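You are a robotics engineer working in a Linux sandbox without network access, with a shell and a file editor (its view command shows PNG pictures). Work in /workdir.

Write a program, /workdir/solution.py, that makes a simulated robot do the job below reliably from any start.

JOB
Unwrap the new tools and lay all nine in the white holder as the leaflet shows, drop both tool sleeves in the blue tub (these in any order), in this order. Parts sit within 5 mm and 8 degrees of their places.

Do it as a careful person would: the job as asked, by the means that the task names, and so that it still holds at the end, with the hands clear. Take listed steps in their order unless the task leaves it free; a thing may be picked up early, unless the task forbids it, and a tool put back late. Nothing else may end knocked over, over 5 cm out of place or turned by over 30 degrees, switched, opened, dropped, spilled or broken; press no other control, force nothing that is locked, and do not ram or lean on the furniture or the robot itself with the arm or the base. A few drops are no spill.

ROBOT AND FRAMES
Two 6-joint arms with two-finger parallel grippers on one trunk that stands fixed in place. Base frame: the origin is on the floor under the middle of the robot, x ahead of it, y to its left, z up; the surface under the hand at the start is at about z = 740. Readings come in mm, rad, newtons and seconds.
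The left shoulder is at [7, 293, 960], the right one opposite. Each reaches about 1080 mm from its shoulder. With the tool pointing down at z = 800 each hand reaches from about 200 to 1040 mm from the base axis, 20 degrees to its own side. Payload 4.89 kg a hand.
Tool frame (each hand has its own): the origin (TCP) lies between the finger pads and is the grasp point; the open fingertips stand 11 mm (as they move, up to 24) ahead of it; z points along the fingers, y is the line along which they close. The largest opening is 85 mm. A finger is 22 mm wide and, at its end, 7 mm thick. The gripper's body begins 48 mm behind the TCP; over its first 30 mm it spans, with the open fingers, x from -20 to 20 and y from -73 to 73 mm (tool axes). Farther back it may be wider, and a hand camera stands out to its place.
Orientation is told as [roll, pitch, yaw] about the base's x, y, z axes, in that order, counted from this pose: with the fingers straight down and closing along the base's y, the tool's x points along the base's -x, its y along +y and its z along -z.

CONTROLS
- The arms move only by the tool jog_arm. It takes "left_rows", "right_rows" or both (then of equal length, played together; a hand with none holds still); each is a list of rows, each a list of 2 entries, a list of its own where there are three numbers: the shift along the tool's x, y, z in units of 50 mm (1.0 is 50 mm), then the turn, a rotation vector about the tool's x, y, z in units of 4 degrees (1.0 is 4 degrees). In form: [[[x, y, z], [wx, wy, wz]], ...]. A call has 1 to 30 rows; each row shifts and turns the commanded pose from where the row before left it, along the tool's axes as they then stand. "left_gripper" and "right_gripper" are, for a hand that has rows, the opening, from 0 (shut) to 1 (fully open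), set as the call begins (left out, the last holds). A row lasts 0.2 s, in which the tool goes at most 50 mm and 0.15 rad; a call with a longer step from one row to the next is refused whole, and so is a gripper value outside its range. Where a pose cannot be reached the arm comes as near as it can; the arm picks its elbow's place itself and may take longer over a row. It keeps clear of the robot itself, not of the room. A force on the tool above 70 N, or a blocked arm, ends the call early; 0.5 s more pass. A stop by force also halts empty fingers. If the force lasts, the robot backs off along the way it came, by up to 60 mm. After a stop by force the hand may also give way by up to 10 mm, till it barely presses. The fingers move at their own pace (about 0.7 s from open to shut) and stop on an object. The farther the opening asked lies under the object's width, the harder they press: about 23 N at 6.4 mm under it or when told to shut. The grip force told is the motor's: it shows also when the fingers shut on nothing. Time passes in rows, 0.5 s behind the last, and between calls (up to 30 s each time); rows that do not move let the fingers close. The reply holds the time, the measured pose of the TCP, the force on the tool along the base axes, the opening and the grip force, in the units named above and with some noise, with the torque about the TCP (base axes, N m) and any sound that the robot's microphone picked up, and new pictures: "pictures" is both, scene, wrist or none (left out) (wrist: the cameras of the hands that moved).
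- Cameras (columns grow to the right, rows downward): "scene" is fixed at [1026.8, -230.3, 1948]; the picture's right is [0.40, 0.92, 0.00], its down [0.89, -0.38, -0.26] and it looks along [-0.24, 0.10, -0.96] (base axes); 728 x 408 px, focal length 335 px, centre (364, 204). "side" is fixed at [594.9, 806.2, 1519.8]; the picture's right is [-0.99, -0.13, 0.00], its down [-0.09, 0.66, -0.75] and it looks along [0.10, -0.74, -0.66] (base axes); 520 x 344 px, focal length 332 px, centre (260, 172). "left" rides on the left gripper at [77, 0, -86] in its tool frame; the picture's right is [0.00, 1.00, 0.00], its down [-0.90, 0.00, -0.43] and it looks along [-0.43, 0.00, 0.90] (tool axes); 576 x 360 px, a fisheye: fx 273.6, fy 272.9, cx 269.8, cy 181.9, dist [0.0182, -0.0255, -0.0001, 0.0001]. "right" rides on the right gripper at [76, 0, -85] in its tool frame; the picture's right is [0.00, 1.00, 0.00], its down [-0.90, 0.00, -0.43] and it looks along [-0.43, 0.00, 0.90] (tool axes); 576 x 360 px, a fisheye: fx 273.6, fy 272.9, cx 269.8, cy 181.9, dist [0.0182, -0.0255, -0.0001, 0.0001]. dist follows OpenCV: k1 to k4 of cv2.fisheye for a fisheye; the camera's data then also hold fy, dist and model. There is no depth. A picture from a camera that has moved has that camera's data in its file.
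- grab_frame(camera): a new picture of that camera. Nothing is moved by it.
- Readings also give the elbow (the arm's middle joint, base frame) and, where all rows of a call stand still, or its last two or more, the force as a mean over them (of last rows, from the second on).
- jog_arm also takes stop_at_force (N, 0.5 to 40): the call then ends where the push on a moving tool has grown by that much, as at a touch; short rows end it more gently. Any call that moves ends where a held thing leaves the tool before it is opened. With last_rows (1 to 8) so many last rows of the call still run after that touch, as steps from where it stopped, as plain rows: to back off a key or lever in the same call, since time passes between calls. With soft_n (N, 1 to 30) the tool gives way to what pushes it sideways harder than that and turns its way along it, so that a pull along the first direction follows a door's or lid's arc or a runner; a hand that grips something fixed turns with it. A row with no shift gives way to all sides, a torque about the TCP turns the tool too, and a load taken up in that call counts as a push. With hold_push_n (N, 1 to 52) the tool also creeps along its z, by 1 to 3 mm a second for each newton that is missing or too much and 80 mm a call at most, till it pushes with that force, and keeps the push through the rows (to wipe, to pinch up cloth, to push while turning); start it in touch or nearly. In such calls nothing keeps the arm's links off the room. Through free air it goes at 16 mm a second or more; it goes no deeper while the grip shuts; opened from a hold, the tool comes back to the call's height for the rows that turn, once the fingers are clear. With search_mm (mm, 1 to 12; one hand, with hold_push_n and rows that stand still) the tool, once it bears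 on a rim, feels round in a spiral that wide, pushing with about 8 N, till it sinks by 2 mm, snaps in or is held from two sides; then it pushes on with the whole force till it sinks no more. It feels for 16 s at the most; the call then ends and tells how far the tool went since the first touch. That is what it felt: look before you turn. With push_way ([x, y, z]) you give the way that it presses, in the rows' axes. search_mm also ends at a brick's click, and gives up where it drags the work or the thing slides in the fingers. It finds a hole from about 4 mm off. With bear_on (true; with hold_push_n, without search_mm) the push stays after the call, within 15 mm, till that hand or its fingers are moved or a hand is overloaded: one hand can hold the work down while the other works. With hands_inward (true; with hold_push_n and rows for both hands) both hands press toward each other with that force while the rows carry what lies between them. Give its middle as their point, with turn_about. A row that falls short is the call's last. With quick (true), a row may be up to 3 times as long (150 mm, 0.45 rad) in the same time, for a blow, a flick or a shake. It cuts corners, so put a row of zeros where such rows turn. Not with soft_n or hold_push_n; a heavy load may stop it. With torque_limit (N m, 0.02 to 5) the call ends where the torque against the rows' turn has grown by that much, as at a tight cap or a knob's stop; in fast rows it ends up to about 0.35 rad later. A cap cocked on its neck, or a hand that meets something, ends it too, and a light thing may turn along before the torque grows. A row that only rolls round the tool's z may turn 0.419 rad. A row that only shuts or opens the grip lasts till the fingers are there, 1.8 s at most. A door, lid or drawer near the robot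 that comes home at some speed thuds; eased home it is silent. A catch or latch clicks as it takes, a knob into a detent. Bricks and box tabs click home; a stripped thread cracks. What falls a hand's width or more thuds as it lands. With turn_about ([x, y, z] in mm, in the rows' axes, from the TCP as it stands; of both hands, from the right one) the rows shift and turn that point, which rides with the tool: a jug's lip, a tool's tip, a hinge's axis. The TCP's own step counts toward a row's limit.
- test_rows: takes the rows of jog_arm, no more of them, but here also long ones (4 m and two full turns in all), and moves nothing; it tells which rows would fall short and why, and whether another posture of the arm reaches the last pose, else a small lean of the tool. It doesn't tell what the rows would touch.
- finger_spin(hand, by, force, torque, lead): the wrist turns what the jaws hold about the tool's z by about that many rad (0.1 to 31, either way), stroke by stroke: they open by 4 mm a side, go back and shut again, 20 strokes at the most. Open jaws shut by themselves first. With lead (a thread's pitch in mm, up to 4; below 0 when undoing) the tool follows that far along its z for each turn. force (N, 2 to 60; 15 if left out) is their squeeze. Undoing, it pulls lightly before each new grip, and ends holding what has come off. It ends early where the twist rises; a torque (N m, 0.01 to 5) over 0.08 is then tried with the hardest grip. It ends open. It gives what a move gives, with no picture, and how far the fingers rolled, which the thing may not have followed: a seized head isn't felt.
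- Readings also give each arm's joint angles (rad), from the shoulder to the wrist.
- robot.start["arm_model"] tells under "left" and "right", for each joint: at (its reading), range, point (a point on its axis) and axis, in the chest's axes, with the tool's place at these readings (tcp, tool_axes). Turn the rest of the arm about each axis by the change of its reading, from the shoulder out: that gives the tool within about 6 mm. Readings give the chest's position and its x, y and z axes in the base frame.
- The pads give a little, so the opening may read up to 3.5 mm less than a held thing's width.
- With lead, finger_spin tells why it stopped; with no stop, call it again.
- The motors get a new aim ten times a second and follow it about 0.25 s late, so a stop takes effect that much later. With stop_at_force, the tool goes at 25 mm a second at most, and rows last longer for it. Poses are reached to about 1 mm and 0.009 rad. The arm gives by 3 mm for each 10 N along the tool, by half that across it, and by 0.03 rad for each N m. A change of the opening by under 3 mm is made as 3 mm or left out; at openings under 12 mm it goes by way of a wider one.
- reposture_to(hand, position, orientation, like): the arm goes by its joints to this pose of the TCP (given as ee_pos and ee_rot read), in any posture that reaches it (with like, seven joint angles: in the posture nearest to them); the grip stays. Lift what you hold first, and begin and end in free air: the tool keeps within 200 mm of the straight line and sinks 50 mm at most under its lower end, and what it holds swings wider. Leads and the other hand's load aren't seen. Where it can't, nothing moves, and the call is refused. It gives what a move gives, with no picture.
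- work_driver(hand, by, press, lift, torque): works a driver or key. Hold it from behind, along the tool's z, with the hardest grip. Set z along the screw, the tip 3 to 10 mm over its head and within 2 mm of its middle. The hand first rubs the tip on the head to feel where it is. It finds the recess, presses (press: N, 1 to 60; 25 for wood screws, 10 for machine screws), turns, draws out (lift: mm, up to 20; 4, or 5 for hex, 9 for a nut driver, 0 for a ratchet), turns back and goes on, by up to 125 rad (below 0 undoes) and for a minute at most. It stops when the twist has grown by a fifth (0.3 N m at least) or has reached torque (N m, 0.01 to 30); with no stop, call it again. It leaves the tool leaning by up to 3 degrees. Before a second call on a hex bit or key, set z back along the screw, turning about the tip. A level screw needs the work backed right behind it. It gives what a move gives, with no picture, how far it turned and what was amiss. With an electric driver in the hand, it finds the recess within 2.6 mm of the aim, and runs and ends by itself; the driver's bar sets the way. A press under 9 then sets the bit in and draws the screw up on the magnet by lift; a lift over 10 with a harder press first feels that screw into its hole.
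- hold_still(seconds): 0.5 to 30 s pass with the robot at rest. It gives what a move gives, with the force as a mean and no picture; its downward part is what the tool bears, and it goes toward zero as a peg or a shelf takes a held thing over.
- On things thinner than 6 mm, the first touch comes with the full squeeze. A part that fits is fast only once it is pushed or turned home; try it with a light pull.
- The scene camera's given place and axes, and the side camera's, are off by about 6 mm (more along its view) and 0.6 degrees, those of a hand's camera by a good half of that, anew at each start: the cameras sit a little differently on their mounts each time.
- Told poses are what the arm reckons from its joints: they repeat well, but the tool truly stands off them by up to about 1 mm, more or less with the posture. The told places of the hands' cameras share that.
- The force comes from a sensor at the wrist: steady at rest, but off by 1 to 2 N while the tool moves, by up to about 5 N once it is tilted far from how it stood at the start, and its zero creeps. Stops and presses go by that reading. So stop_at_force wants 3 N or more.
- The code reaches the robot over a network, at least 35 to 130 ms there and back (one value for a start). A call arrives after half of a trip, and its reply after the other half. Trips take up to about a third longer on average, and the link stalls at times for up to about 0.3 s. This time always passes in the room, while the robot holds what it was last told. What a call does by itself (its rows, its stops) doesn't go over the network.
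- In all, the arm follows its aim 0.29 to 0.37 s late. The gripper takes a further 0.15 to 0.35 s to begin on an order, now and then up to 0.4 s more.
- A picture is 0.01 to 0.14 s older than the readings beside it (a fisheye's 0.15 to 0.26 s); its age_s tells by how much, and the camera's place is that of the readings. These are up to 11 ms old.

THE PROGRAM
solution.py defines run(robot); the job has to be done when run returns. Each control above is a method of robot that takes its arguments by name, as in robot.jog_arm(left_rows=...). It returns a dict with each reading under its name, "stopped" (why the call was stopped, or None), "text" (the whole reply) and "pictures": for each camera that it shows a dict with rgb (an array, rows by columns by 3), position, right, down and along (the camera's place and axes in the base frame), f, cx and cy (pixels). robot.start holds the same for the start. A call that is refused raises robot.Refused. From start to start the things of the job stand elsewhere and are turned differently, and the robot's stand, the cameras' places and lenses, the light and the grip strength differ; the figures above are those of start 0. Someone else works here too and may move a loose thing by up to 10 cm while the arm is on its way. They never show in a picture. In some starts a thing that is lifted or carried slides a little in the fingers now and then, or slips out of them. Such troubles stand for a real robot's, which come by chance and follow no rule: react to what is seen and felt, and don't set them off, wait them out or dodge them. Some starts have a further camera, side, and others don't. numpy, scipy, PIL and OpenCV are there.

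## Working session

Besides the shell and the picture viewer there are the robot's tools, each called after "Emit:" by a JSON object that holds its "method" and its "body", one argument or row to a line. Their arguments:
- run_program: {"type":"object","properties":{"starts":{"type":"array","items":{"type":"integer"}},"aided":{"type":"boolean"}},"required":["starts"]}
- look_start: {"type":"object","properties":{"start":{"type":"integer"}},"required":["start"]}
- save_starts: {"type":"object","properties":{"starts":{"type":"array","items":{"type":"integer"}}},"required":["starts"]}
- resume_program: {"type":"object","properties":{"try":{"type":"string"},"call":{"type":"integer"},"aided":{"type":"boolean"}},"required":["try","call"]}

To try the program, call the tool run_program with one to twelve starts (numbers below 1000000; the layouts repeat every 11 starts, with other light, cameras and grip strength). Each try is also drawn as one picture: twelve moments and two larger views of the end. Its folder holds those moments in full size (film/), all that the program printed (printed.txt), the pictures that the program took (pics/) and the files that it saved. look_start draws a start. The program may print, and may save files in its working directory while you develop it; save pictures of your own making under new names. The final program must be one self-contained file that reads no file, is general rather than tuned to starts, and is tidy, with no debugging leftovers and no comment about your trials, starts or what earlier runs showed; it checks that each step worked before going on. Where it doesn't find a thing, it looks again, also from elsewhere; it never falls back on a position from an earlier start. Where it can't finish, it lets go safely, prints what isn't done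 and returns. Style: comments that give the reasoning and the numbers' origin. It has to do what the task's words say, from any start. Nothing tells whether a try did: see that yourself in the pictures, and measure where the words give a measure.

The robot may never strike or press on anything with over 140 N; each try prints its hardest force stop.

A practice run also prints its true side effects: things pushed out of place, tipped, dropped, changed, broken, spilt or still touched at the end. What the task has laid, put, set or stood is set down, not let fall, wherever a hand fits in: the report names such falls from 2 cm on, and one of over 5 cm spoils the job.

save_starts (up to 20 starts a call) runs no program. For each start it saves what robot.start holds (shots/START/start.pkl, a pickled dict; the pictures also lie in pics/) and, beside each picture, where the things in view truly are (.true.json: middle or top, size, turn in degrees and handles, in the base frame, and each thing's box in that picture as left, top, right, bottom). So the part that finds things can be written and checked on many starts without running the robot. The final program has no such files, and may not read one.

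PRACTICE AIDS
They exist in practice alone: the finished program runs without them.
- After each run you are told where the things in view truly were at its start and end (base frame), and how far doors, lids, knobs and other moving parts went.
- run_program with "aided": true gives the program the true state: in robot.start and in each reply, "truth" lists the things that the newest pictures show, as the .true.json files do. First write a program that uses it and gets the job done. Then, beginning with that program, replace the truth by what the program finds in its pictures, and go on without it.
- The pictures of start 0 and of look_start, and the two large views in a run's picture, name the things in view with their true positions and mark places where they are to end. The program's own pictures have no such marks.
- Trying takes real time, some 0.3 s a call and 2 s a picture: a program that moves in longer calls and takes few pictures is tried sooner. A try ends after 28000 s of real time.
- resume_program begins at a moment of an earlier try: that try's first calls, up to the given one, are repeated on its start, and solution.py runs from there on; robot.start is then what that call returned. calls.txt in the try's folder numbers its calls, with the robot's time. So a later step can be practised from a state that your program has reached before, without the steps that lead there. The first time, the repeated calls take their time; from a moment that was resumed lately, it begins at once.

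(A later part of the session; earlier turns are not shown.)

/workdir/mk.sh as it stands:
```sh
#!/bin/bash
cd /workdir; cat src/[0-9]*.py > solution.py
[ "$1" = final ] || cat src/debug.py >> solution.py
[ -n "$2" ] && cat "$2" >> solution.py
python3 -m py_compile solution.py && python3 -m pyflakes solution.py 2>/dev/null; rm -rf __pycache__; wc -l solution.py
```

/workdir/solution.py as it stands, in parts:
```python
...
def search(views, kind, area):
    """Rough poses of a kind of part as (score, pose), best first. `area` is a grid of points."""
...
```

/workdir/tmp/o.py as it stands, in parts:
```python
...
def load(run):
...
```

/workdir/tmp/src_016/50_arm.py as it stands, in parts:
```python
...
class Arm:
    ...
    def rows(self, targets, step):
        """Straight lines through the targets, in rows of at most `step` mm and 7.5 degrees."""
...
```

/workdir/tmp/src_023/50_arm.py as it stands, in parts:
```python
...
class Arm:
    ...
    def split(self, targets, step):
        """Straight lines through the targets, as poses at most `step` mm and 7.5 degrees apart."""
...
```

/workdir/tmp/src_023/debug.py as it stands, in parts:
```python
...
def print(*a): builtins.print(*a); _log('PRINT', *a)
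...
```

View /workdir/runs/023_start1005/film.png

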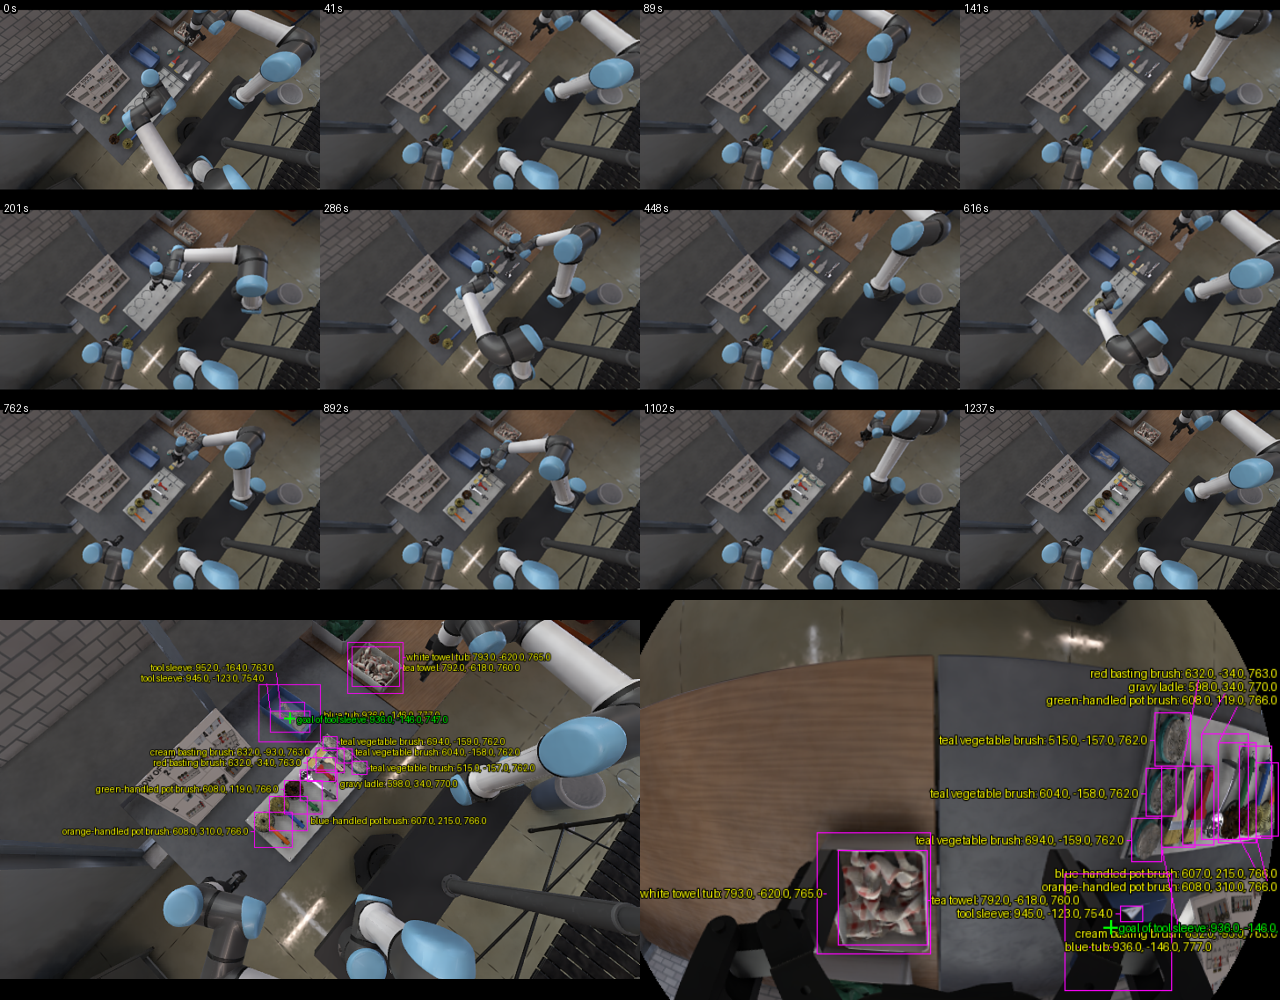

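View /workdir/runs/023_start1008/film.png

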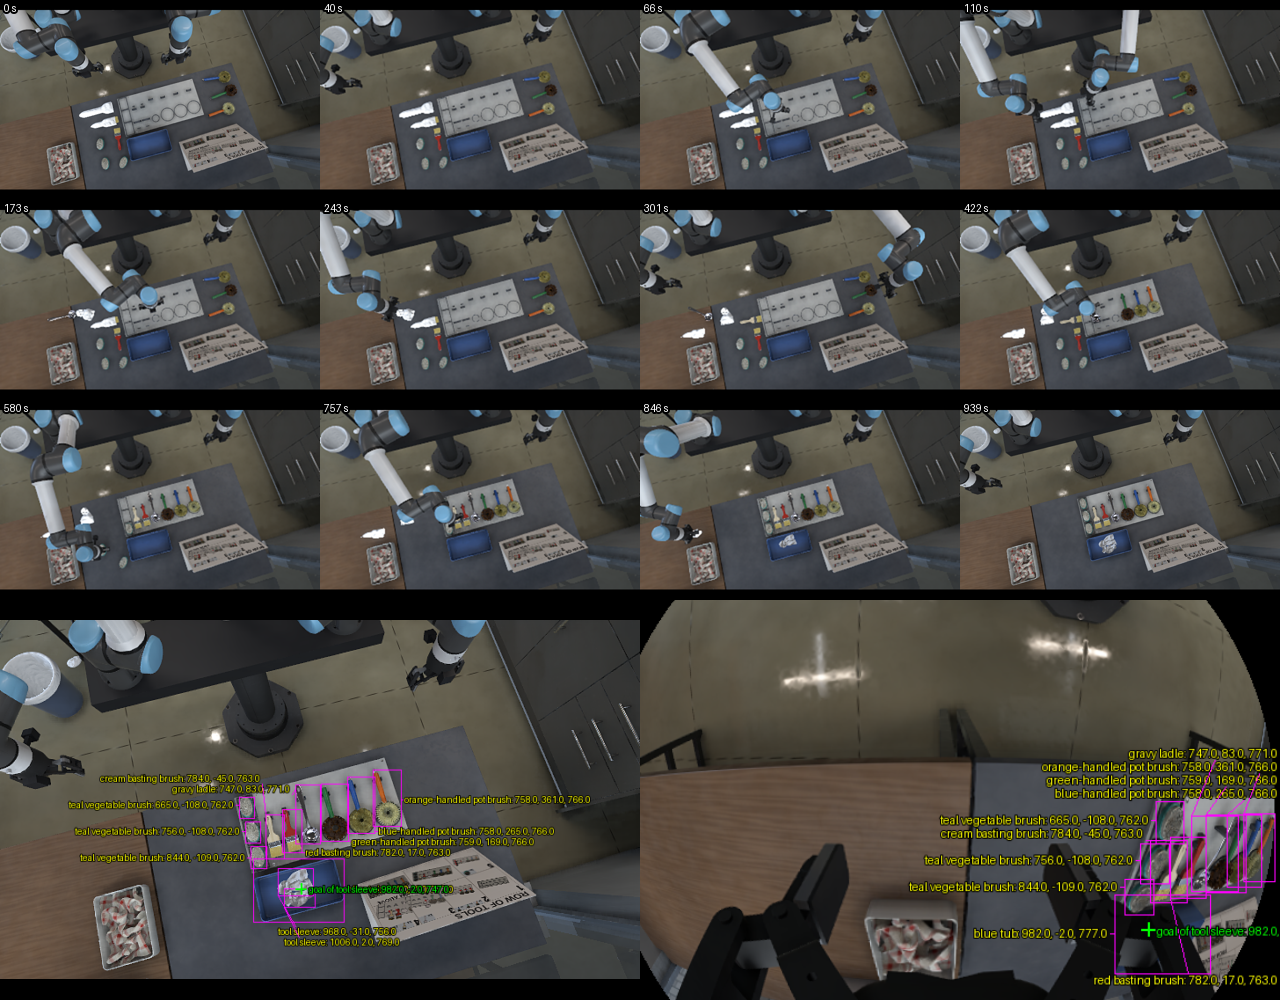

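```bash
cd /workdir; ls runs/023_start1008/pics | grep png | sed -n 20,60p | tr '\n' ' '; echo; cat runs/023_start1008/pics/$(ls runs/023_start1008/pics | grep json | sed -n 30p); echo; cat tmp/grid.py; grep -n grab_frame runs/023_start1008/calls.txt | sed -n 15,45p | cut -d: -f2 | tr '\n' ';'
```

```text
068_right.png 072_right.png 075_right.png 079_right.png 083_right.png 086_right.png 096_left.png 111_right.png 114_right.png 118_right.png 121_right.png 124_right.png 128_right.png 131_right.png 135_right.png 138_right.png 141_right.png 152_right.png 156_right.png 167_right.png 170_right.png 175_right.png 178_right.png 184_right.png 187_right.png 193_right.png 196_right.png 199_right.png 202_right.png 212_left.png 221_right.png 225_left.png 228_left.png 232_left.png 235_left.png 242_left.png 249_left.png 252_left.png 256_left.png 262_left.png 270_left.png 
{"position": [891.8, -203.4, 1014.8], "right": [-1.0, 0.006, -0.0037], "down": [0.0039, 0.9026, 0.4305], "along": [0.006, 0.4305, -0.9026], "f": 273.6, "cx": 269.8, "cy": 181.9, "fy": 272.9, "dist": [0.0182, -0.0255, -0.0001, 0.0001], "model": "fisheye", "age_s": 0.232}
import sys,cv2,numpy as np,os
def grid(files,cols=3,sc=1.0,out='/workdir/tmp/a.png',rot=False):
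    ims=[]
    for f in files:
        im=cv2.imread(f) if isinstance(f,str) else f
        if rot: im=im[::-1,::-1].copy()
        im=cv2.resize(im,None,fx=sc,fy=sc,interpolation=cv2.INTER_CUBIC)
        if isinstance(f,str): cv2.putText(im,os.path.basename(f)[:-4],(5,16),0,0.5,(0,255,255),1)
        ims.append(im)
    H=max(i.shape[0] for i in ims); W=max(i.shape[1] for i in ims)
    rows=(len(ims)+cols-1)//cols
    g=np.zeros((H*rows,W*cols,3),np.uint8)
    for k,i in enumerate(ims): g[k//cols*H:k//cols*H+i.shape[0],k%cols*W:k%cols*W+i.shape[1]]=i
    cv2.imwrite(out,g)
if __name__=='__main__':
    grid(sys.argv[4:],int(sys.argv[2]),float(sys.argv[3]),'/workdir/tmp/'+sys.argv[1]+'.png')
53 79.9 s grab_frame;56 82.6 s grab_frame;59 87.0 s grab_frame;62 89.8 s grab_frame;65 92.7 s grab_frame;68 102.7 s grab_frame;71 105.1 s grab_frame;79 123.0 s grab_frame;91 157.1 s grab_frame;94 159.9 s grab_frame;97 164.3 s grab_frame;100 167.1 s grab_frame;103 170.0 s grab_frame;106 174.4 s grab_frame;109 179.3 s grab_frame;112 184.6 s grab_frame;115 187.4 s grab_frame;118 190.0 s grab_frame;128 203.2 s grab_frame;131 205.7 s grab_frame;141 219.8 s grab_frame;144 222.4 s grab_frame;149 226.9 s grab_frame;152 229.6 s grab_frame;157 235.1 s grab_frame;160 238.5 s grab_frame;165 243.9 s grab_frame;168 246.7 s grab_frame;171 249.3 s grab_frame;174 253.1 s grab_frame;182 271.2 s grab_frame;
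```

```bash
cd /workdir/runs/023_start1008/pics && python3 /workdir/tmp/grid.py a 3 0.8 083_right.png 086_right.png 096_left.png 111_right.png 114_right.png 118_right.png 121_right.png 124_right.png 135_right.png 138_right.png 141_right.png 152_right.png
```

```text
(no output)
```

View /workdir/tmp/a.png

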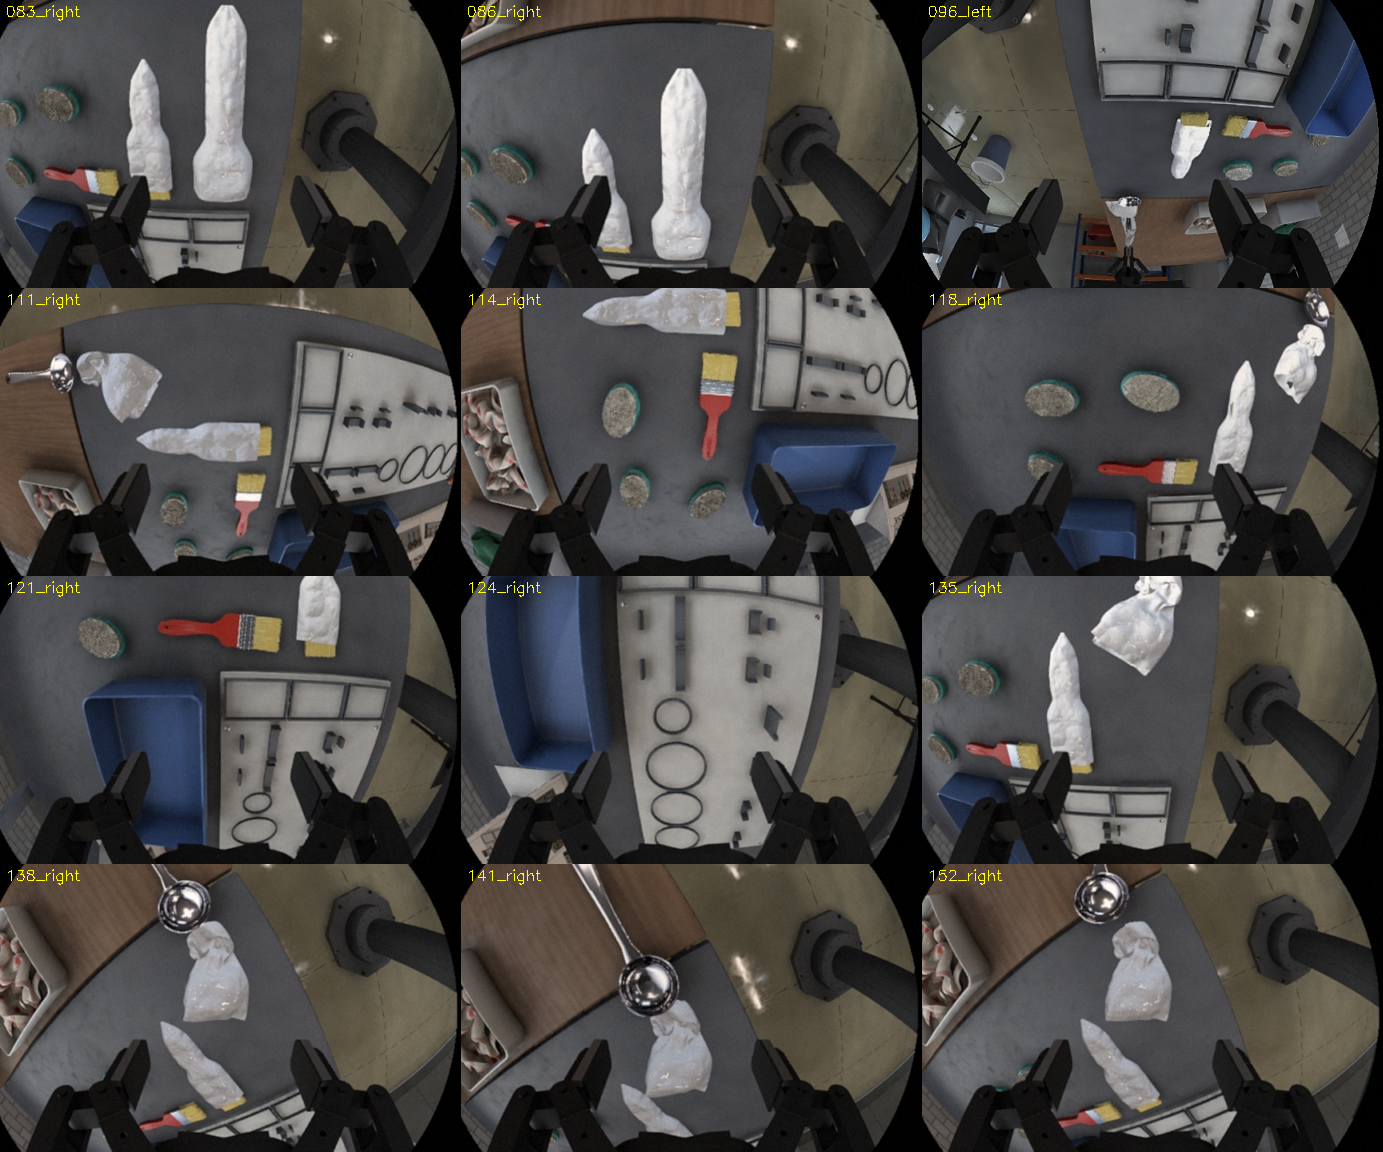

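```bash
cd /workdir && python3 - <<'EOF'
import cv2
im=cv2.imread('runs/023_start1008/pics/096_left.png')[200:360,190:350]
b=cv2.imread('runs/023_start1008/pics/086_right.png')[50:210,200:360]
import numpy as np
cv2.imwrite('tmp/a.png',cv2.resize(np.hstack([im,b]),None,fx=4,fy=4,interpolation=cv2.INTER_CUBIC))
EOF
python3 - <<'EOF'
import json,glob,os,re
run='/workdir/runs/023_start1005'
g=[l.split() for l in open(run+'/calls.txt') if 'grab_frame' in l]
p=[f for f in sorted(glob.glob(run+'/pics/*.json')) if not os.path.basename(f).startswith('000')]
print(len(g),len(p))
for c,f in zip(g,p):
    d=json.load(open(f))
    if 95<float(c[1])<900: print(c[0],c[1],os.path.basename(f)[:-5],[round(x) for x in d['position']],end=' | ')
EOF
```

```text
183 183
65 97.1 080_right [795, -109, 1065] | 68 108.1 084_right [527, -424, 992] | 71 110.7 087_right [518, -495, 946] | 79 127.8 097_left [518, 2, 996] | 87 143.8 107_right [486, -869, 991] | 90 148.3 110_right [616, -397, 954] | 93 151.0 114_right [618, -282, 946] | 96 154.1 117_right [617, -441, 947] | 110 182.8 134_right [469, -290, 1015] | 113 185.8 137_right [648, -290, 1015] | 116 190.3 141_right [755, -439, 1015] | 119 194.2 144_right [755, -250, 1016] | 122 197.3 147_right [746, -39, 1016] | 125 201.7 151_right [541, 29, 1015] | 128 207.7 154_right [476, -600, 1015] | 131 214.2 158_right [618, -397, 955] | 134 218.1 161_right [619, -274, 946] | 147 239.8 176_right [537, -401, 1095] | 150 242.7 179_right [717, -402, 1095] | 153 247.0 182_right [824, -550, 1095] | 156 249.9 185_right [825, -360, 1096] | 159 252.9 189_right [816, -149, 1096] | 162 257.3 192_right [610, -82, 1094] | 165 263.4 195_right [547, -710, 1095] | 168 270.0 199_right [618, -387, 955] | 171 272.9 202_right [619, -283, 945] | 174 276.0 205_right [616, -441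, 947] | 188 303.2 221_right [519, -360, 1066] | 191 307.1 224_right [697, -363, 1065] | 194 311.6 227_right [804, -509, 1066] | 197 314.5 230_right [804, -320, 1066] | 200 317.6 233_right [796, -109, 1065] | 203 323.7 237_right [619, -398, 955] | 206 326.4 240_right [619, -282, 946] | 209 330.5 243_right [617, -440, 944] | 223 359.4 259_right [469, -290, 1016] | 226 363.2 262_right [647, -293, 1016] | 229 367.7 265_right [754, -439, 1016] | 232 370.6 268_right [755, -249, 1016] | 235 373.7 271_right [747, -39, 1015] | 238 378.2 274_right [541, 31, 1015] | 241 384.2 278_right [480, -600, 1016] | 244 391.8 281_right [617, -398, 956] | 247 394.5 284_right [618, -284, 946] | 250 397.6 287_right [617, -442, 946] | 264 424.7 303_right [537, -400, 1095] | 267 427.6 306_right [718, -401, 1096] | 270 432.1 309_right [823, -550, 1096] | 273 434.9 312_right [824, -360, 1096] | 276 438.0 315_right [816, -149, 1095] | 279 442.3 318_right [610, -82, 1095] | 282 447.6 322_right [544, -711, 1096] | 285 454.4 325_right [619, -398, 956] | 288 457.3 328_right [620, -276, 945] | 291 460.6 331_right [616, -434, 946] | 305 489.9 346_right [518, -360, 1066] | 308 492.9 349_right [698, -361, 1066] | 311 497.4 353_right [805, -509, 1065] | 314 500.2 356_right [805, -319, 1066] | 317 503.3 359_right [796, -109, 1065] | 323 512.6 365_right [618, -390, 955] | 326 514.9 368_right [574, -382, 956] | 330 521.4 372_left [526, 516, 1065] | 333 524.0 376_left [656, 517, 1066] | 336 528.5 379_left [662, 490, 1066] | 339 533.7 382_left [813, 385, 972] | 345 547.7 388_left [536, 312, 897] | 352 556.9 396_left [531, 311, 984] | 355 559.2 399_left [554, 386, 984] | 358 564.1 402_left [500, 393, 972] | 364 580.2 408_left [535, 214, 896] | 371 589.4 416_left [530, 215, 984] | 374 591.7 419_left [554, 290, 984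] | 377 596.5 422_left [614, 442, 972] | 383 612.3 428_left [536, 119, 909] | 390 622.0 436_left [531, 117, 984] | 393 624.2 439_left [555, 195, 983] | 397 632.6 443_right [512, -432, 970] | 408 660.8 455_right [488, -429, 970] | 414 676.2 461_right [548, 35, 914] | 421 685.5 469_right [523, 34, 994] | 424 687.8 472_right [548, -39, 994] | 427 692.2 475_right [833, -157, 1030] | 430 697.1 478_right [703, -391, 951] | 436 711.3 484_right [540, -30, 887] | 443 719.7 491_right [558, -31, 969] | 446 722.0 495_right [582, -106, 968] | 449 727.0 498_right [617, -347, 952] | 460 750.6 509_right [833, -154, 1029] | 463 755.4 512_right [675, -376, 952] | 472 778.5 522_right [556, -92, 969] | 475 780.8 525_right [580, -168, 968] | 478 786.0 528_right [678, -370, 954] | 481 788.3 531_right [752, -341, 953] | 492 816.5 543_right [676, -370, 952] | 498 830.7 549_right [538, -91, 887] | 505 839.5 556_right [558, -93, 969] | 508 841.8 559_right [583, -166, 968] | 511 846.1 563_right [834, -154, 1030] | 514 849.1 566_right [854, -260, 958] | 525 869.5 577_right [835, -153, 1030] | 528 872.8 580_right [856, -288, 957] | 534 889.2 586_right [618, -157, 881] | 541 897.2 594_right [619, -156, 968] | 544 899.5 597_right [644, -233, 968] | 
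```

View /workdir/tmp/a.png

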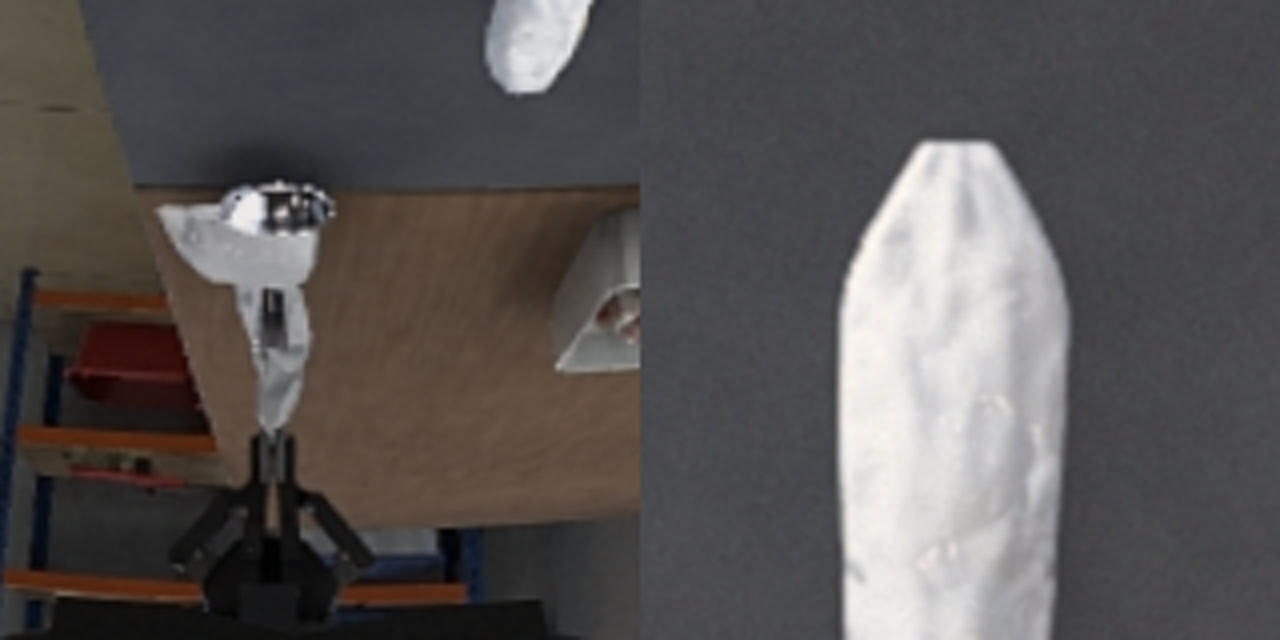

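```bash
cd /workdir/runs/023_start1005/pics && python3 /workdir/tmp/grid.py a 4 0.62 110_right.png 117_right.png 158_right.png 199_right.png 237_right.png 281_right.png 325_right.png 365_right.png 443_right.png 455_right.png 498_right.png 512_right.png 522_right.png 528_right.png 531_right.png 543_right.png; sed -n '397,408p;449,492p' ../calls.txt | tr '\n' ';'; grep -c . ../printed.txt
```

```text
397 632.6 s grab_frame;398 640.1 s jog_arm;399 644.6 s jog_arm;400 646.0 s jog_arm;401 647.5 s jog_arm;402 648.5 s jog_arm;403 650.8 s jog_arm;404 652.1 s jog_arm;405 653.5 s jog_arm;406 659.6 s jog_arm;407 660.7 s hold_still;408 660.8 s grab_frame;449 727.0 s grab_frame;450 730.8 s jog_arm;451 735.3 s jog_arm;452 737.3 s jog_arm;453 739.2 s jog_arm;454 740.2 s jog_arm;455 743.0 s jog_arm;456 744.4 s jog_arm;457 745.7 s jog_arm;458 749.5 s jog_arm;459 750.5 s hold_still;460 750.6 s grab_frame;461 754.3 s jog_arm;462 755.3 s hold_still;463 755.4 s grab_frame;464 757.9 s jog_arm;465 762.5 s jog_arm;466 768.2 s jog_arm;467 772.6 s jog_arm;468 774.0 s jog_arm;469 775.5 s jog_arm;470 777.4 s jog_arm;471 778.4 s hold_still;472 778.5 s grab_frame;473 779.6 s jog_arm;474 780.7 s hold_still;475 780.8 s grab_frame;476 784.9 s jog_arm;477 785.9 s hold_still;478 786.0 s grab_frame;479 787.1 s jog_arm;480 788.2 s hold_still;481 788.3 s grab_frame;482 795.9 s jog_arm;483 800.5 s jog_arm;484 801.8 s jog_arm;485 803.2 s jog_arm;486 804.1 s jog_arm;487 806.3 s jog_arm;488 807.6 s jog_arm;489 809.0 s jog_arm;490 815.4 s jog_arm;491 816.4 s hold_still;492 816.5 s grab_frame;10
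```

View /workdir/tmp/a.png

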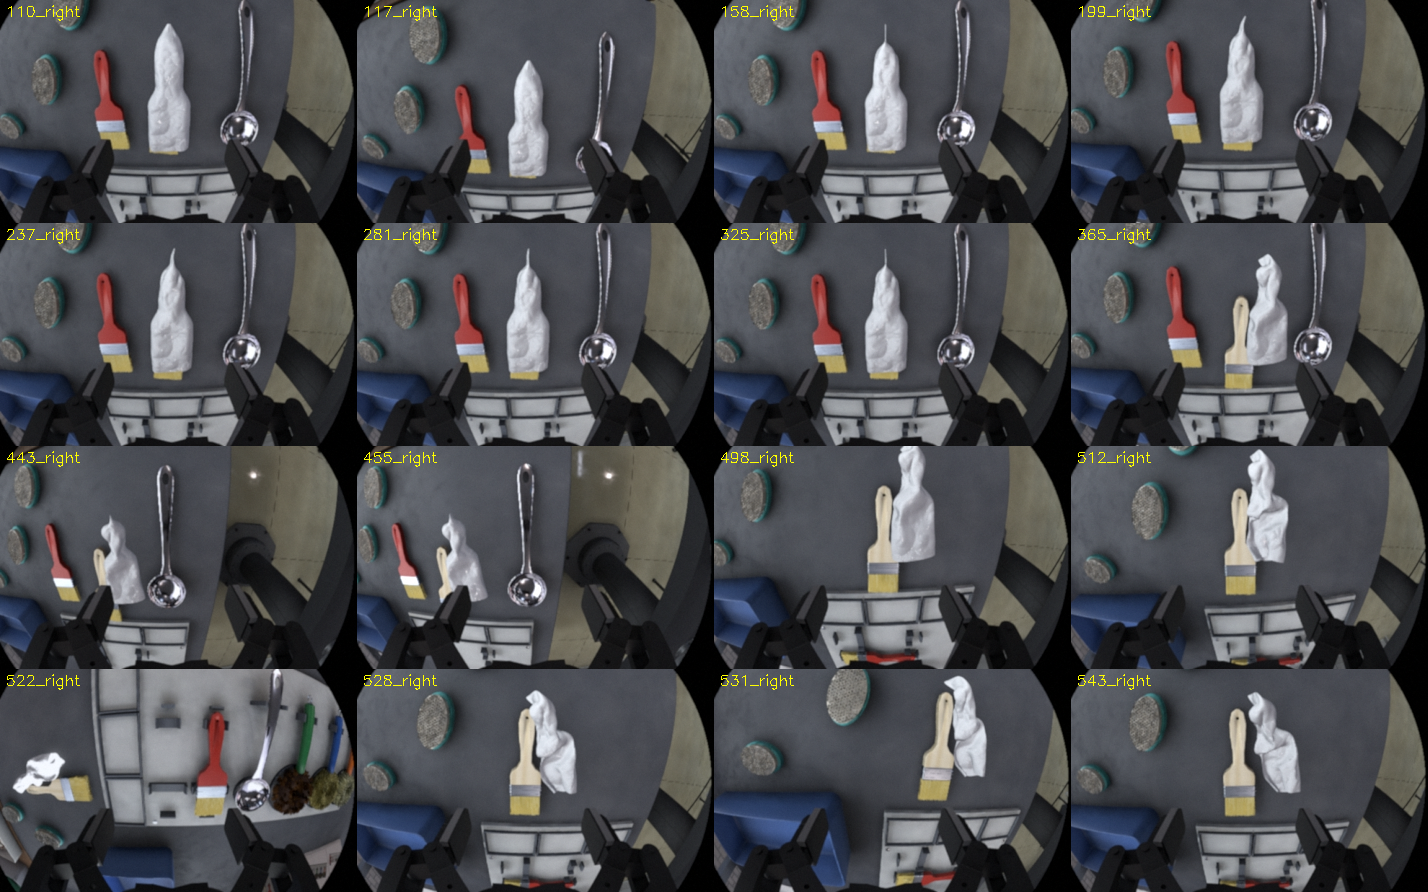

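```bash
cd /workdir && python3 - <<'EOF'
L=[l.split() for l in open('runs/023_start1005/calls.txt')]
t=[float(l[1]) for l in L]
def show(a,b):
    print(a,' '.join(f"{L[i][3][0]}{t[i]-t[i-1]:.1f}" for i in range(a-1,b)))
for a,b in ((97,110),(135,147),(175,188),(210,223),(251,264),(292,305),(398,408),(409,424),(431,446),(450,460),(464,472),(482,492)): show(a,b)
EOF
```

```text
97 j4.9 j1.6 j1.1 j2.6 j1.7 j1.6 j1.8 j1.6 j1.4 j1.7 j4.1 j3.5 h1.1 g0.0
135 j1.6 j1.1 j2.5 j0.9 j2.5 j0.9 j2.5 j1.5 j1.4 j1.5 j4.2 h1.0 g0.1
175 j4.1 j1.5 j1.2 j2.7 j1.6 j1.7 j1.0 j1.5 j1.4 j1.5 j4.2 j3.7 h1.1 g0.0
210 j4.9 j1.7 j1.3 j2.5 j1.6 j1.7 j1.9 j1.5 j1.4 j1.5 j4.2 j3.5 h1.1 g0.1
251 j4.1 j1.6 j1.1 j2.6 j1.5 j1.7 j1.0 j1.5 j1.4 j1.5 j4.2 j3.7 h1.1 g0.1
292 j4.1 j1.7 j1.1 j2.6 j1.5 j4.4 j0.9 j1.6 j1.4 j1.5 j4.2 j3.2 h1.1 g0.0
398 j7.5 j4.5 j1.4 j1.5 j1.0 j2.3 j1.3 j1.4 j6.1 h1.1 g0.1
409 j2.2 j4.6 j1.5 j6.0 h1.1 g0.0 j1.0 j2.2 j1.3 j1.4 j2.2 h1.1 g0.1 j1.1 h1.1 g0.1
431 j2.5 j4.5 j1.4 j4.7 h1.0 g0.1 j1.0 j1.7 j1.4 j1.3 j1.8 h1.1 g0.1 j1.1 h1.1 g0.1
450 j3.8 j4.5 j2.0 j1.9 j1.0 j2.8 j1.4 j1.3 j3.8 h1.0 g0.1
464 j2.5 j4.6 j5.7 j4.4 j1.4 j1.5 j1.9 h1.0 g0.1
482 j7.6 j4.6 j1.3 j1.4 j0.9 j2.2 j1.3 j1.4 j6.4 h1.0 g0.1
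```

```bash
cd /workdir && cat > dev/probe.py <<'EOF'
def run(robot):
    def show(tag, r):
        print(tag, r.get('t'), r.get('stopped'), r['right_ee_pos'], r['right_ft_force'], r['right_width'], r['right_finger_force'])
    show('start', robot.start)
    print([(t['name'][:8], t['centre']) for t in robot.start.get('truth', []) if 'cream' in t['name'] or 'sleeve' in t['name']])
    robot.grab_frame(camera='right')
    r = robot.jog_arm(right_rows=[[[0, 0, 0], [0, 0, 0]]], right_gripper=0.0, pictures='wrist')
    show('grip', r)
    for k in range(4):
        r = robot.jog_arm(right_rows=[[[0, 0, -0.1], [0, 0, 0]]] * 3, stop_at_force=15, pictures='wrist')
        show('up', r)
        print([(t['name'][:8], t['centre']) for t in r.get('truth', []) if 'cream' in t['name'] or 'sleeve' in t['name']])
EOF
cp dev/probe.py solution.py
```

```text
(no output)
```

Emit:
{"method": "resume_program", "body": {
  "try": "023_start1005",
  "call": 465,
  "aided": true
}}

```text
start 1005: the program ran to its end; ended at 774 s after 6 calls; force stops 1, the hardest at 88 N; side effects: row sleeve is still touched; picture: runs/024_start1005/film.png
truly, at the start (base frame, mm): blue-handled pot brush middle [505.0, 470.0, 754.0], turned 88.0 degrees; green-handled pot brush middle [617.0, 519.0, 754.0], turned 89.0 degrees; orange-handled pot brush middle [807.0, 458.0, 754.0], turned 95.0 degrees; gravy ladle middle [513.0, -342.0, 746.0], turned 90.0 degrees; cream basting brush middle [615.0, -307.0, 746.0], turned 85.0 degrees; red basting brush middle [698.0, -314.0, 746.0], turned 91.0 degrees; teal vegetable brush middle [929.0, -277.0, 752.0], turned 167.0 degrees; teal vegetable brush middle [791.0, -356.0, 752.0], turned 78.0 degrees; teal vegetable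 brush middle [738.0, -458.0, 752.0], turned -88.0 degrees; tool sleeve middle [513.0, -355.0, 746.0]; blue tub middle [936.0, -146.0, 777.0], turned -176.0 degrees; tool sleeve middle [613.0, -325.0, 745.0]; tea towel middle [792.0, -618.0, 760.0], its own corners [[904.0, -693.0, 769.0], [904.0, -544.0, 745.0], [691.0, -544.0, 745.0], [682.0, -689.0, 764.0]], 25% lying open; white towel tub middle [793.0, -620.0, 765.0], turned -90.0 degrees
truly, at the end (base frame, mm): blue-handled pot brush middle [607.0, 215.0, 766.0], turned 0.0 degrees; green-handled pot brush middle [608.0, 119.0, 766.0], turned 0.0 degrees; orange-handled pot brush middle [608.0, 310.0, 766.0], turned 0.0 degrees; gravy ladle middle [598.0, 34.0, 770.0], turned 0.0 degrees; cream basting brush middle [689.0, -296.0, 746.0], turned 105.0 degrees; red basting brush middle [632.0, -34.0, 763.0], turned 1.0 degrees; teal vegetable brush middle [929.0, -277.0, 752.0], turned 167.0 degrees; teal vegetable brush middle [791.0, -356.0, 752.0], turned 78.0 degrees; teal vegetable brush middle [738.0, -458.0, 752.0], turned -88.0 degrees; tool sleeve middle [478.0, -808.0, 750.0]; blue tub middle [936.0, -146.0, 777.0], turned -176.0 degrees; tool sleeve middle [674.0, -336.0, 802.0]; tea towel middle [792.0, -618.0, 760.0], its own corners [[904.0, -693.0, 769.0], [904.0, -544.0, 745.0], [691.0, -544.0, 745.0], [682.0, -689.0, 764.0]], 25% lying open; white towel tub middle [793.0, -620.0, 765.0], turned -90.0 degrees
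start 762.5 None [679.3, -315.1, 765.8] [-0.5, -0.4, 0.8] 36.9 0.1
[('cream ba', [678.0, -298.0, 746.0]), ('tool sle', [478.0, -808.0, 750.0]), ('tool sle', [647.0, -352.0, 755.0])]
grip 768.3 None [679.4, -314.8, 767.6] [0.2, -1.7, 5.0] 18.6 34.7
up 769.7 None [679.0, -315.0, 780.7] [0.5, 0.0, 0.1] 1.5 35.1
[('cream ba', [689.0, -296.0, 746.0]), ('tool sle', [478.0, -808.0, 750.0]), ('tool sle', [671.0, -336.0, 759.0])]
up 771.0 None [679.1, -315.3, 795.6] [0.0, -0.9, 0.3] 1.5 35.1
[('cream ba', [689.0, -296.0, 746.0]), ('tool sle', [478.0, -808.0, 750.0]), ('tool sle', [672.0, -336.0, 773.0])]
up 772.4 None [679.0, -315.2, 810.5] [-0.1, -0.5, -0.2] 1.5 35.1
[('cream ba', [689.0, -296.0, 746.0]), ('tool sle', [478.0, -808.0, 750.0]), ('tool sle', [673.0, -336.0, 788.0])]
up 773.8 None [679.0, -315.1, 825.4] [0.3, -0.2, 0.0] 1.5 34.8
[('cream ba', [689.0, -296.0, 746.0]), ('tool sle', [478.0, -808.0, 750.0]), ('tool sle', [674.0, -336.0, 802.0])]
```

```bash
cd /workdir && sed -n '296,330p' runs/023_start1005/calls.txt | tr '\n' ';'; cd runs/023_start1005/pics && python3 /workdir/tmp/grid.py a 3 0.8 346_right.png 349_right.png 353_right.png 359_right.png 365_right.png 368_right.png
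```

```text
296 471.6 s jog_arm;297 476.0 s jog_arm;298 476.9 s jog_arm;299 478.5 s jog_arm;300 479.9 s jog_arm;301 481.4 s jog_arm;302 485.6 s jog_arm;303 488.8 s jog_arm;304 489.9 s hold_still;305 489.9 s grab_frame;306 491.8 s jog_arm;307 492.8 s hold_still;308 492.9 s grab_frame;309 496.2 s jog_arm;310 497.3 s hold_still;311 497.4 s grab_frame;312 499.1 s jog_arm;313 500.2 s hold_still;314 500.2 s grab_frame;315 502.2 s jog_arm;316 503.3 s hold_still;317 503.3 s grab_frame;318 507.4 s jog_arm;319 508.3 s jog_arm;320 509.9 s jog_arm;321 511.4 s jog_arm;322 512.5 s hold_still;323 512.6 s grab_frame;324 513.8 s jog_arm;325 514.8 s hold_still;326 514.9 s grab_frame;327 518.9 s jog_arm;328 520.2 s jog_arm;329 521.3 s hold_still;330 521.4 s grab_frame;
```

View /workdir/tmp/a.png

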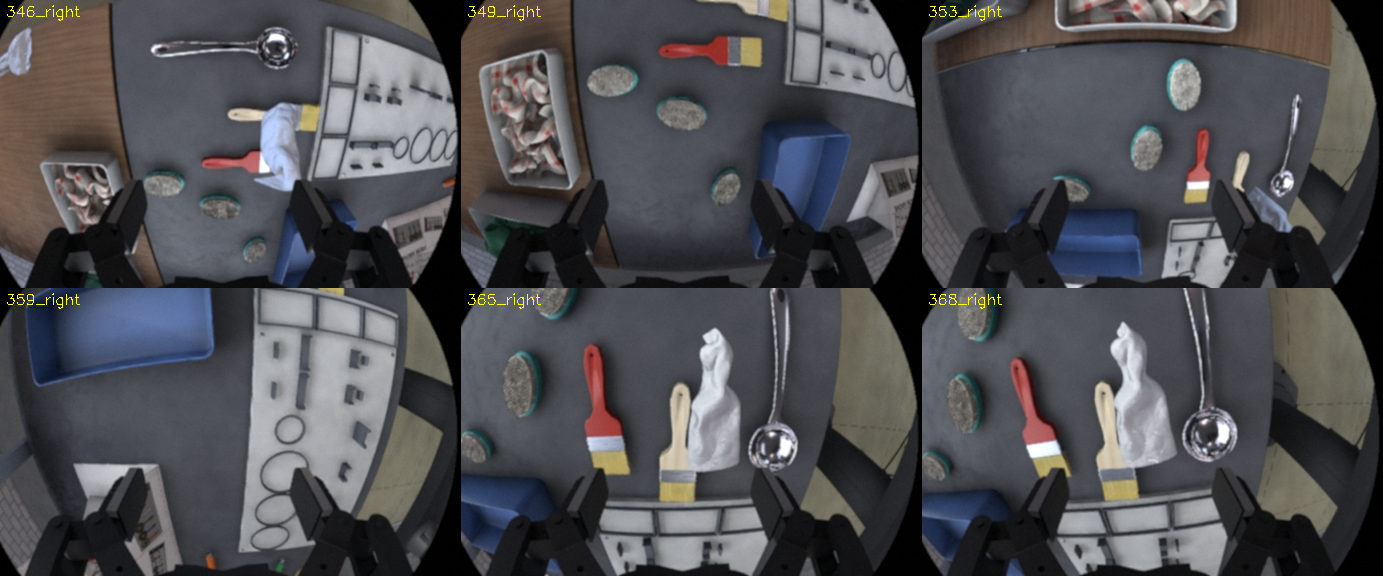

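```bash
cd /workdir && python3 - <<'EOF'
import glob,re,collections
for f in sorted(glob.glob('runs/0(16|19|20|21|22)*/log.txt'.replace('(16|19|20|21|22)','[12][0-9]'))):
    if f[5:8] in ('013','014','015','018'): continue
    cur=None; out=[]; n=0; w=None
    for l in open(f):
        m=re.search(r'> (pull_off|drop_in_tub|put|unwrap|free_snag) (?:right |left )?(\w+)?',l)
        if m: cur=m.group(1)[:4]+':'+str(m.group(2)); n+=m.group(1)=='pull_off'
        m=re.search(r'grip 0 -> ([\d.]+)',l)
        if m: w=m.group(1)
        m=re.search(r'STOPPED stopped in row (\d+).*left the tool',l)
        if m: out.append(f'{cur} r{m.group(1)} w{w}')
    if out and f[5:8]!='022' or any(not o.startswith('put') for o in out): print(f[5:-8],n,[o for o in out if f[5:8]!='022' or not o.startswith('put')])
EOF
cat > dev/probe.py <<'EOF'
def run(robot):
    def show(tag, r):
        print(tag, r.get('t'), r.get('stopped'), r['right_ee_pos'], r['right_ft_force'], r['right_width'])
        print([(t['name'][:8], t['centre'], t.get('size')) for t in r.get('truth', []) if 'cream' in t['name'] or 'sleeve' in t['name']])
    show('start', robot.start)
    show('scene', dict(robot.start, **robot.grab_frame(camera='scene')))
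    robot.hold_still(seconds=3)
    show('scene', dict(robot.start, **robot.grab_frame(camera='scene')))
EOF
cp dev/probe.py solution.py
```

```text
016_start33 0 ['unwr:short r5 w1.6', 'unwr:short r5 w1.6', 'unwr:short r5 w1.6', 'unwr:short r6 w1.6', 'put:green r17 w18.0', 'put:green r6 w18.0']
016_start34 0 ['put:vegetable r6 w46.4']
016_start40 0 ['unwr:short r6 w1.5']
016_start42 0 ['free:None r9 w1.2', 'put:ladle r2 w15.9']
019_start203 1 ['put:red r13 w19.9']
019_start205 3 ['pull:short r5 w1.6', 'put:green r6 w17.9', 'put:cream r6 w19.9', 'put:cream r16 w19.5']
019_start206 1 ['unwr:short r3 w1.5']
019_start209 2 ['put:vegetable r11 w46.8']
```

Emit:
{"method": "resume_program", "body": {
  "try": "023_start1005",
  "call": 317,
  "aided": true
}}

```text
start 1005: the program ran to its end; ended at 507 s after 3 calls; force stops 0; side effects: none; picture: runs/025_start1005/film.png
truly, at the start (base frame, mm): blue-handled pot brush middle [505.0, 470.0, 754.0], turned 88.0 degrees; green-handled pot brush middle [617.0, 519.0, 754.0], turned 89.0 degrees; orange-handled pot brush middle [807.0, 458.0, 754.0], turned 95.0 degrees; gravy ladle middle [513.0, -342.0, 746.0], turned 90.0 degrees; cream basting brush middle [615.0, -307.0, 746.0], turned 85.0 degrees; red basting brush middle [698.0, -314.0, 746.0], turned 91.0 degrees; teal vegetable brush middle [929.0, -277.0, 752.0], turned 167.0 degrees; teal vegetable brush middle [791.0, -356.0, 752.0], turned 78.0 degrees; teal vegetable brush middle [738.0, -458.0, 752.0], turned -88.0 degrees; tool sleeve middle [513.0, -355.0, 746.0]; blue tub middle [936.0, -146.0, 777.0], turned -176.0 degrees; tool sleeve middle [613.0, -325.0, 745.0]; tea towel middle [792.0, -618.0, 760.0], its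 own corners [[904.0, -693.0, 769.0], [904.0, -544.0, 745.0], [691.0, -544.0, 745.0], [682.0, -689.0, 764.0]], 25% lying open; white towel tub middle [793.0, -620.0, 765.0], turned -90.0 degrees
truly, at the end (base frame, mm): blue-handled pot brush middle [505.0, 470.0, 754.0], turned 88.0 degrees; green-handled pot brush middle [617.0, 519.0, 754.0], turned 89.0 degrees; orange-handled pot brush middle [807.0, 458.0, 754.0], turned 95.0 degrees; gravy ladle middle [513.0, -351.0, 746.0], turned 90.0 degrees; cream basting brush middle [617.0, -271.0, 746.0], turned 88.0 degrees; red basting brush middle [698.0, -314.0, 746.0], turned 91.0 degrees; teal vegetable brush middle [929.0, -277.0, 752.0], turned 167.0 degrees; teal vegetable brush middle [791.0, -356.0, 752.0], turned 78.0 degrees; teal vegetable brush middle [738.0, -458.0, 752.0], turned -88.0 degrees; tool sleeve middle [478.0, -808.0, 750.0]; blue tub middle [936.0, -146.0, 777.0], turned -176.0 degrees; tool sleeve middle [610.0, -301.0, 877.0]; tool row leaflet middle [989.0, 317.0, 873.0], turned -88.0 degrees
start 503.3 None [795.2, -32.9, 979.1] [-0.1, -1.0, 0.3] 85.1
[('cream ba', [617.0, -271.0, 746.0], [147.0, 43.0, 12.0]), ('tool sle', [478.0, -808.0, 750.0], None), ('tool sle', [610.0, -301.0, 877.0], None)]
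scene 503.3 None [795.2, -32.9, 979.1] [-0.1, -1.0, 0.3] 85.1
[('cream ba', [617.0, -271.0, 746.0], [147.0, 43.0, 12.0]), ('tool sle', [478.0, -808.0, 750.0], None), ('tool sle', [610.0, -301.0, 877.0], None)]
scene 503.3 None [795.2, -32.9, 979.1] [-0.1, -1.0, 0.3] 85.1
[('cream ba', [617.0, -271.0, 746.0], [147.0, 43.0, 12.0]), ('tool sle', [478.0, -808.0, 750.0], None), ('tool sle', [610.0, -301.0, 877.0], None)]
```

```bash
cd /workdir
cat > dev/probe_base.py <<'EOF'
import numpy as np
from scipy.spatial.transform import Rotation
class P:
    def __init__(s, robot): s.robot = robot; s.r = robot.start
    def show(s, tag):
        r = s.r; T = s.robot.grab_frame(camera='scene').get('truth', [])
        print(tag, r.get('t'), (r.get('stopped') or '')[:60], r['right_ee_pos'], r['right_ft_force'], r['right_width'],
              [(t['name'][:5], t['centre']) for t in T if 'cream' in t['name'] or 'sleeve' in t['name'] and t['centre'][1] > -600])
    def go(s, pts, step, **k):
        R = Rotation.from_euler('xyz', s.r['right_ee_rot']).as_matrix() @ np.diag([-1., 1, -1])
        p = np.array(s.r['right_ee_pos']); rows = []
        for q in pts:
            d = np.array(q) - p; n = max(1, int(np.ceil(np.linalg.norm(d) / step))); rows += [[(d @ R / 50 / n).tolist(), [0, 0, 0]]] * n; p = np.array(q, float)
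        for i in range(0, len(rows), 30):
            s.r = s.robot.jog_arm(right_rows=rows[i:i + 30], **k)
            if s.r['stopped']: break
    def grip(s, w): s.r = s.robot.jog_arm(right_rows=[[[0, 0, 0], [0, 0, 0]]], right_gripper=w / 85)
    @property
    def pos(s): return np.array(s.r['right_ee_pos'])
EOF
cat dev/probe_base.py > solution.py; cat >> solution.py <<'EOF'
def run(robot):
    p = P(robot); p.show('start')
    x = p.pos[0]
    for q in ((x, -370, 938), (x, -335, 946), (x, -300, 953), (x, -330, 915), (x, -370, 872)):
        p.go([q], 4.5, stop_at_force=4); p.show('back')
EOF
```

```text
(no output)
```

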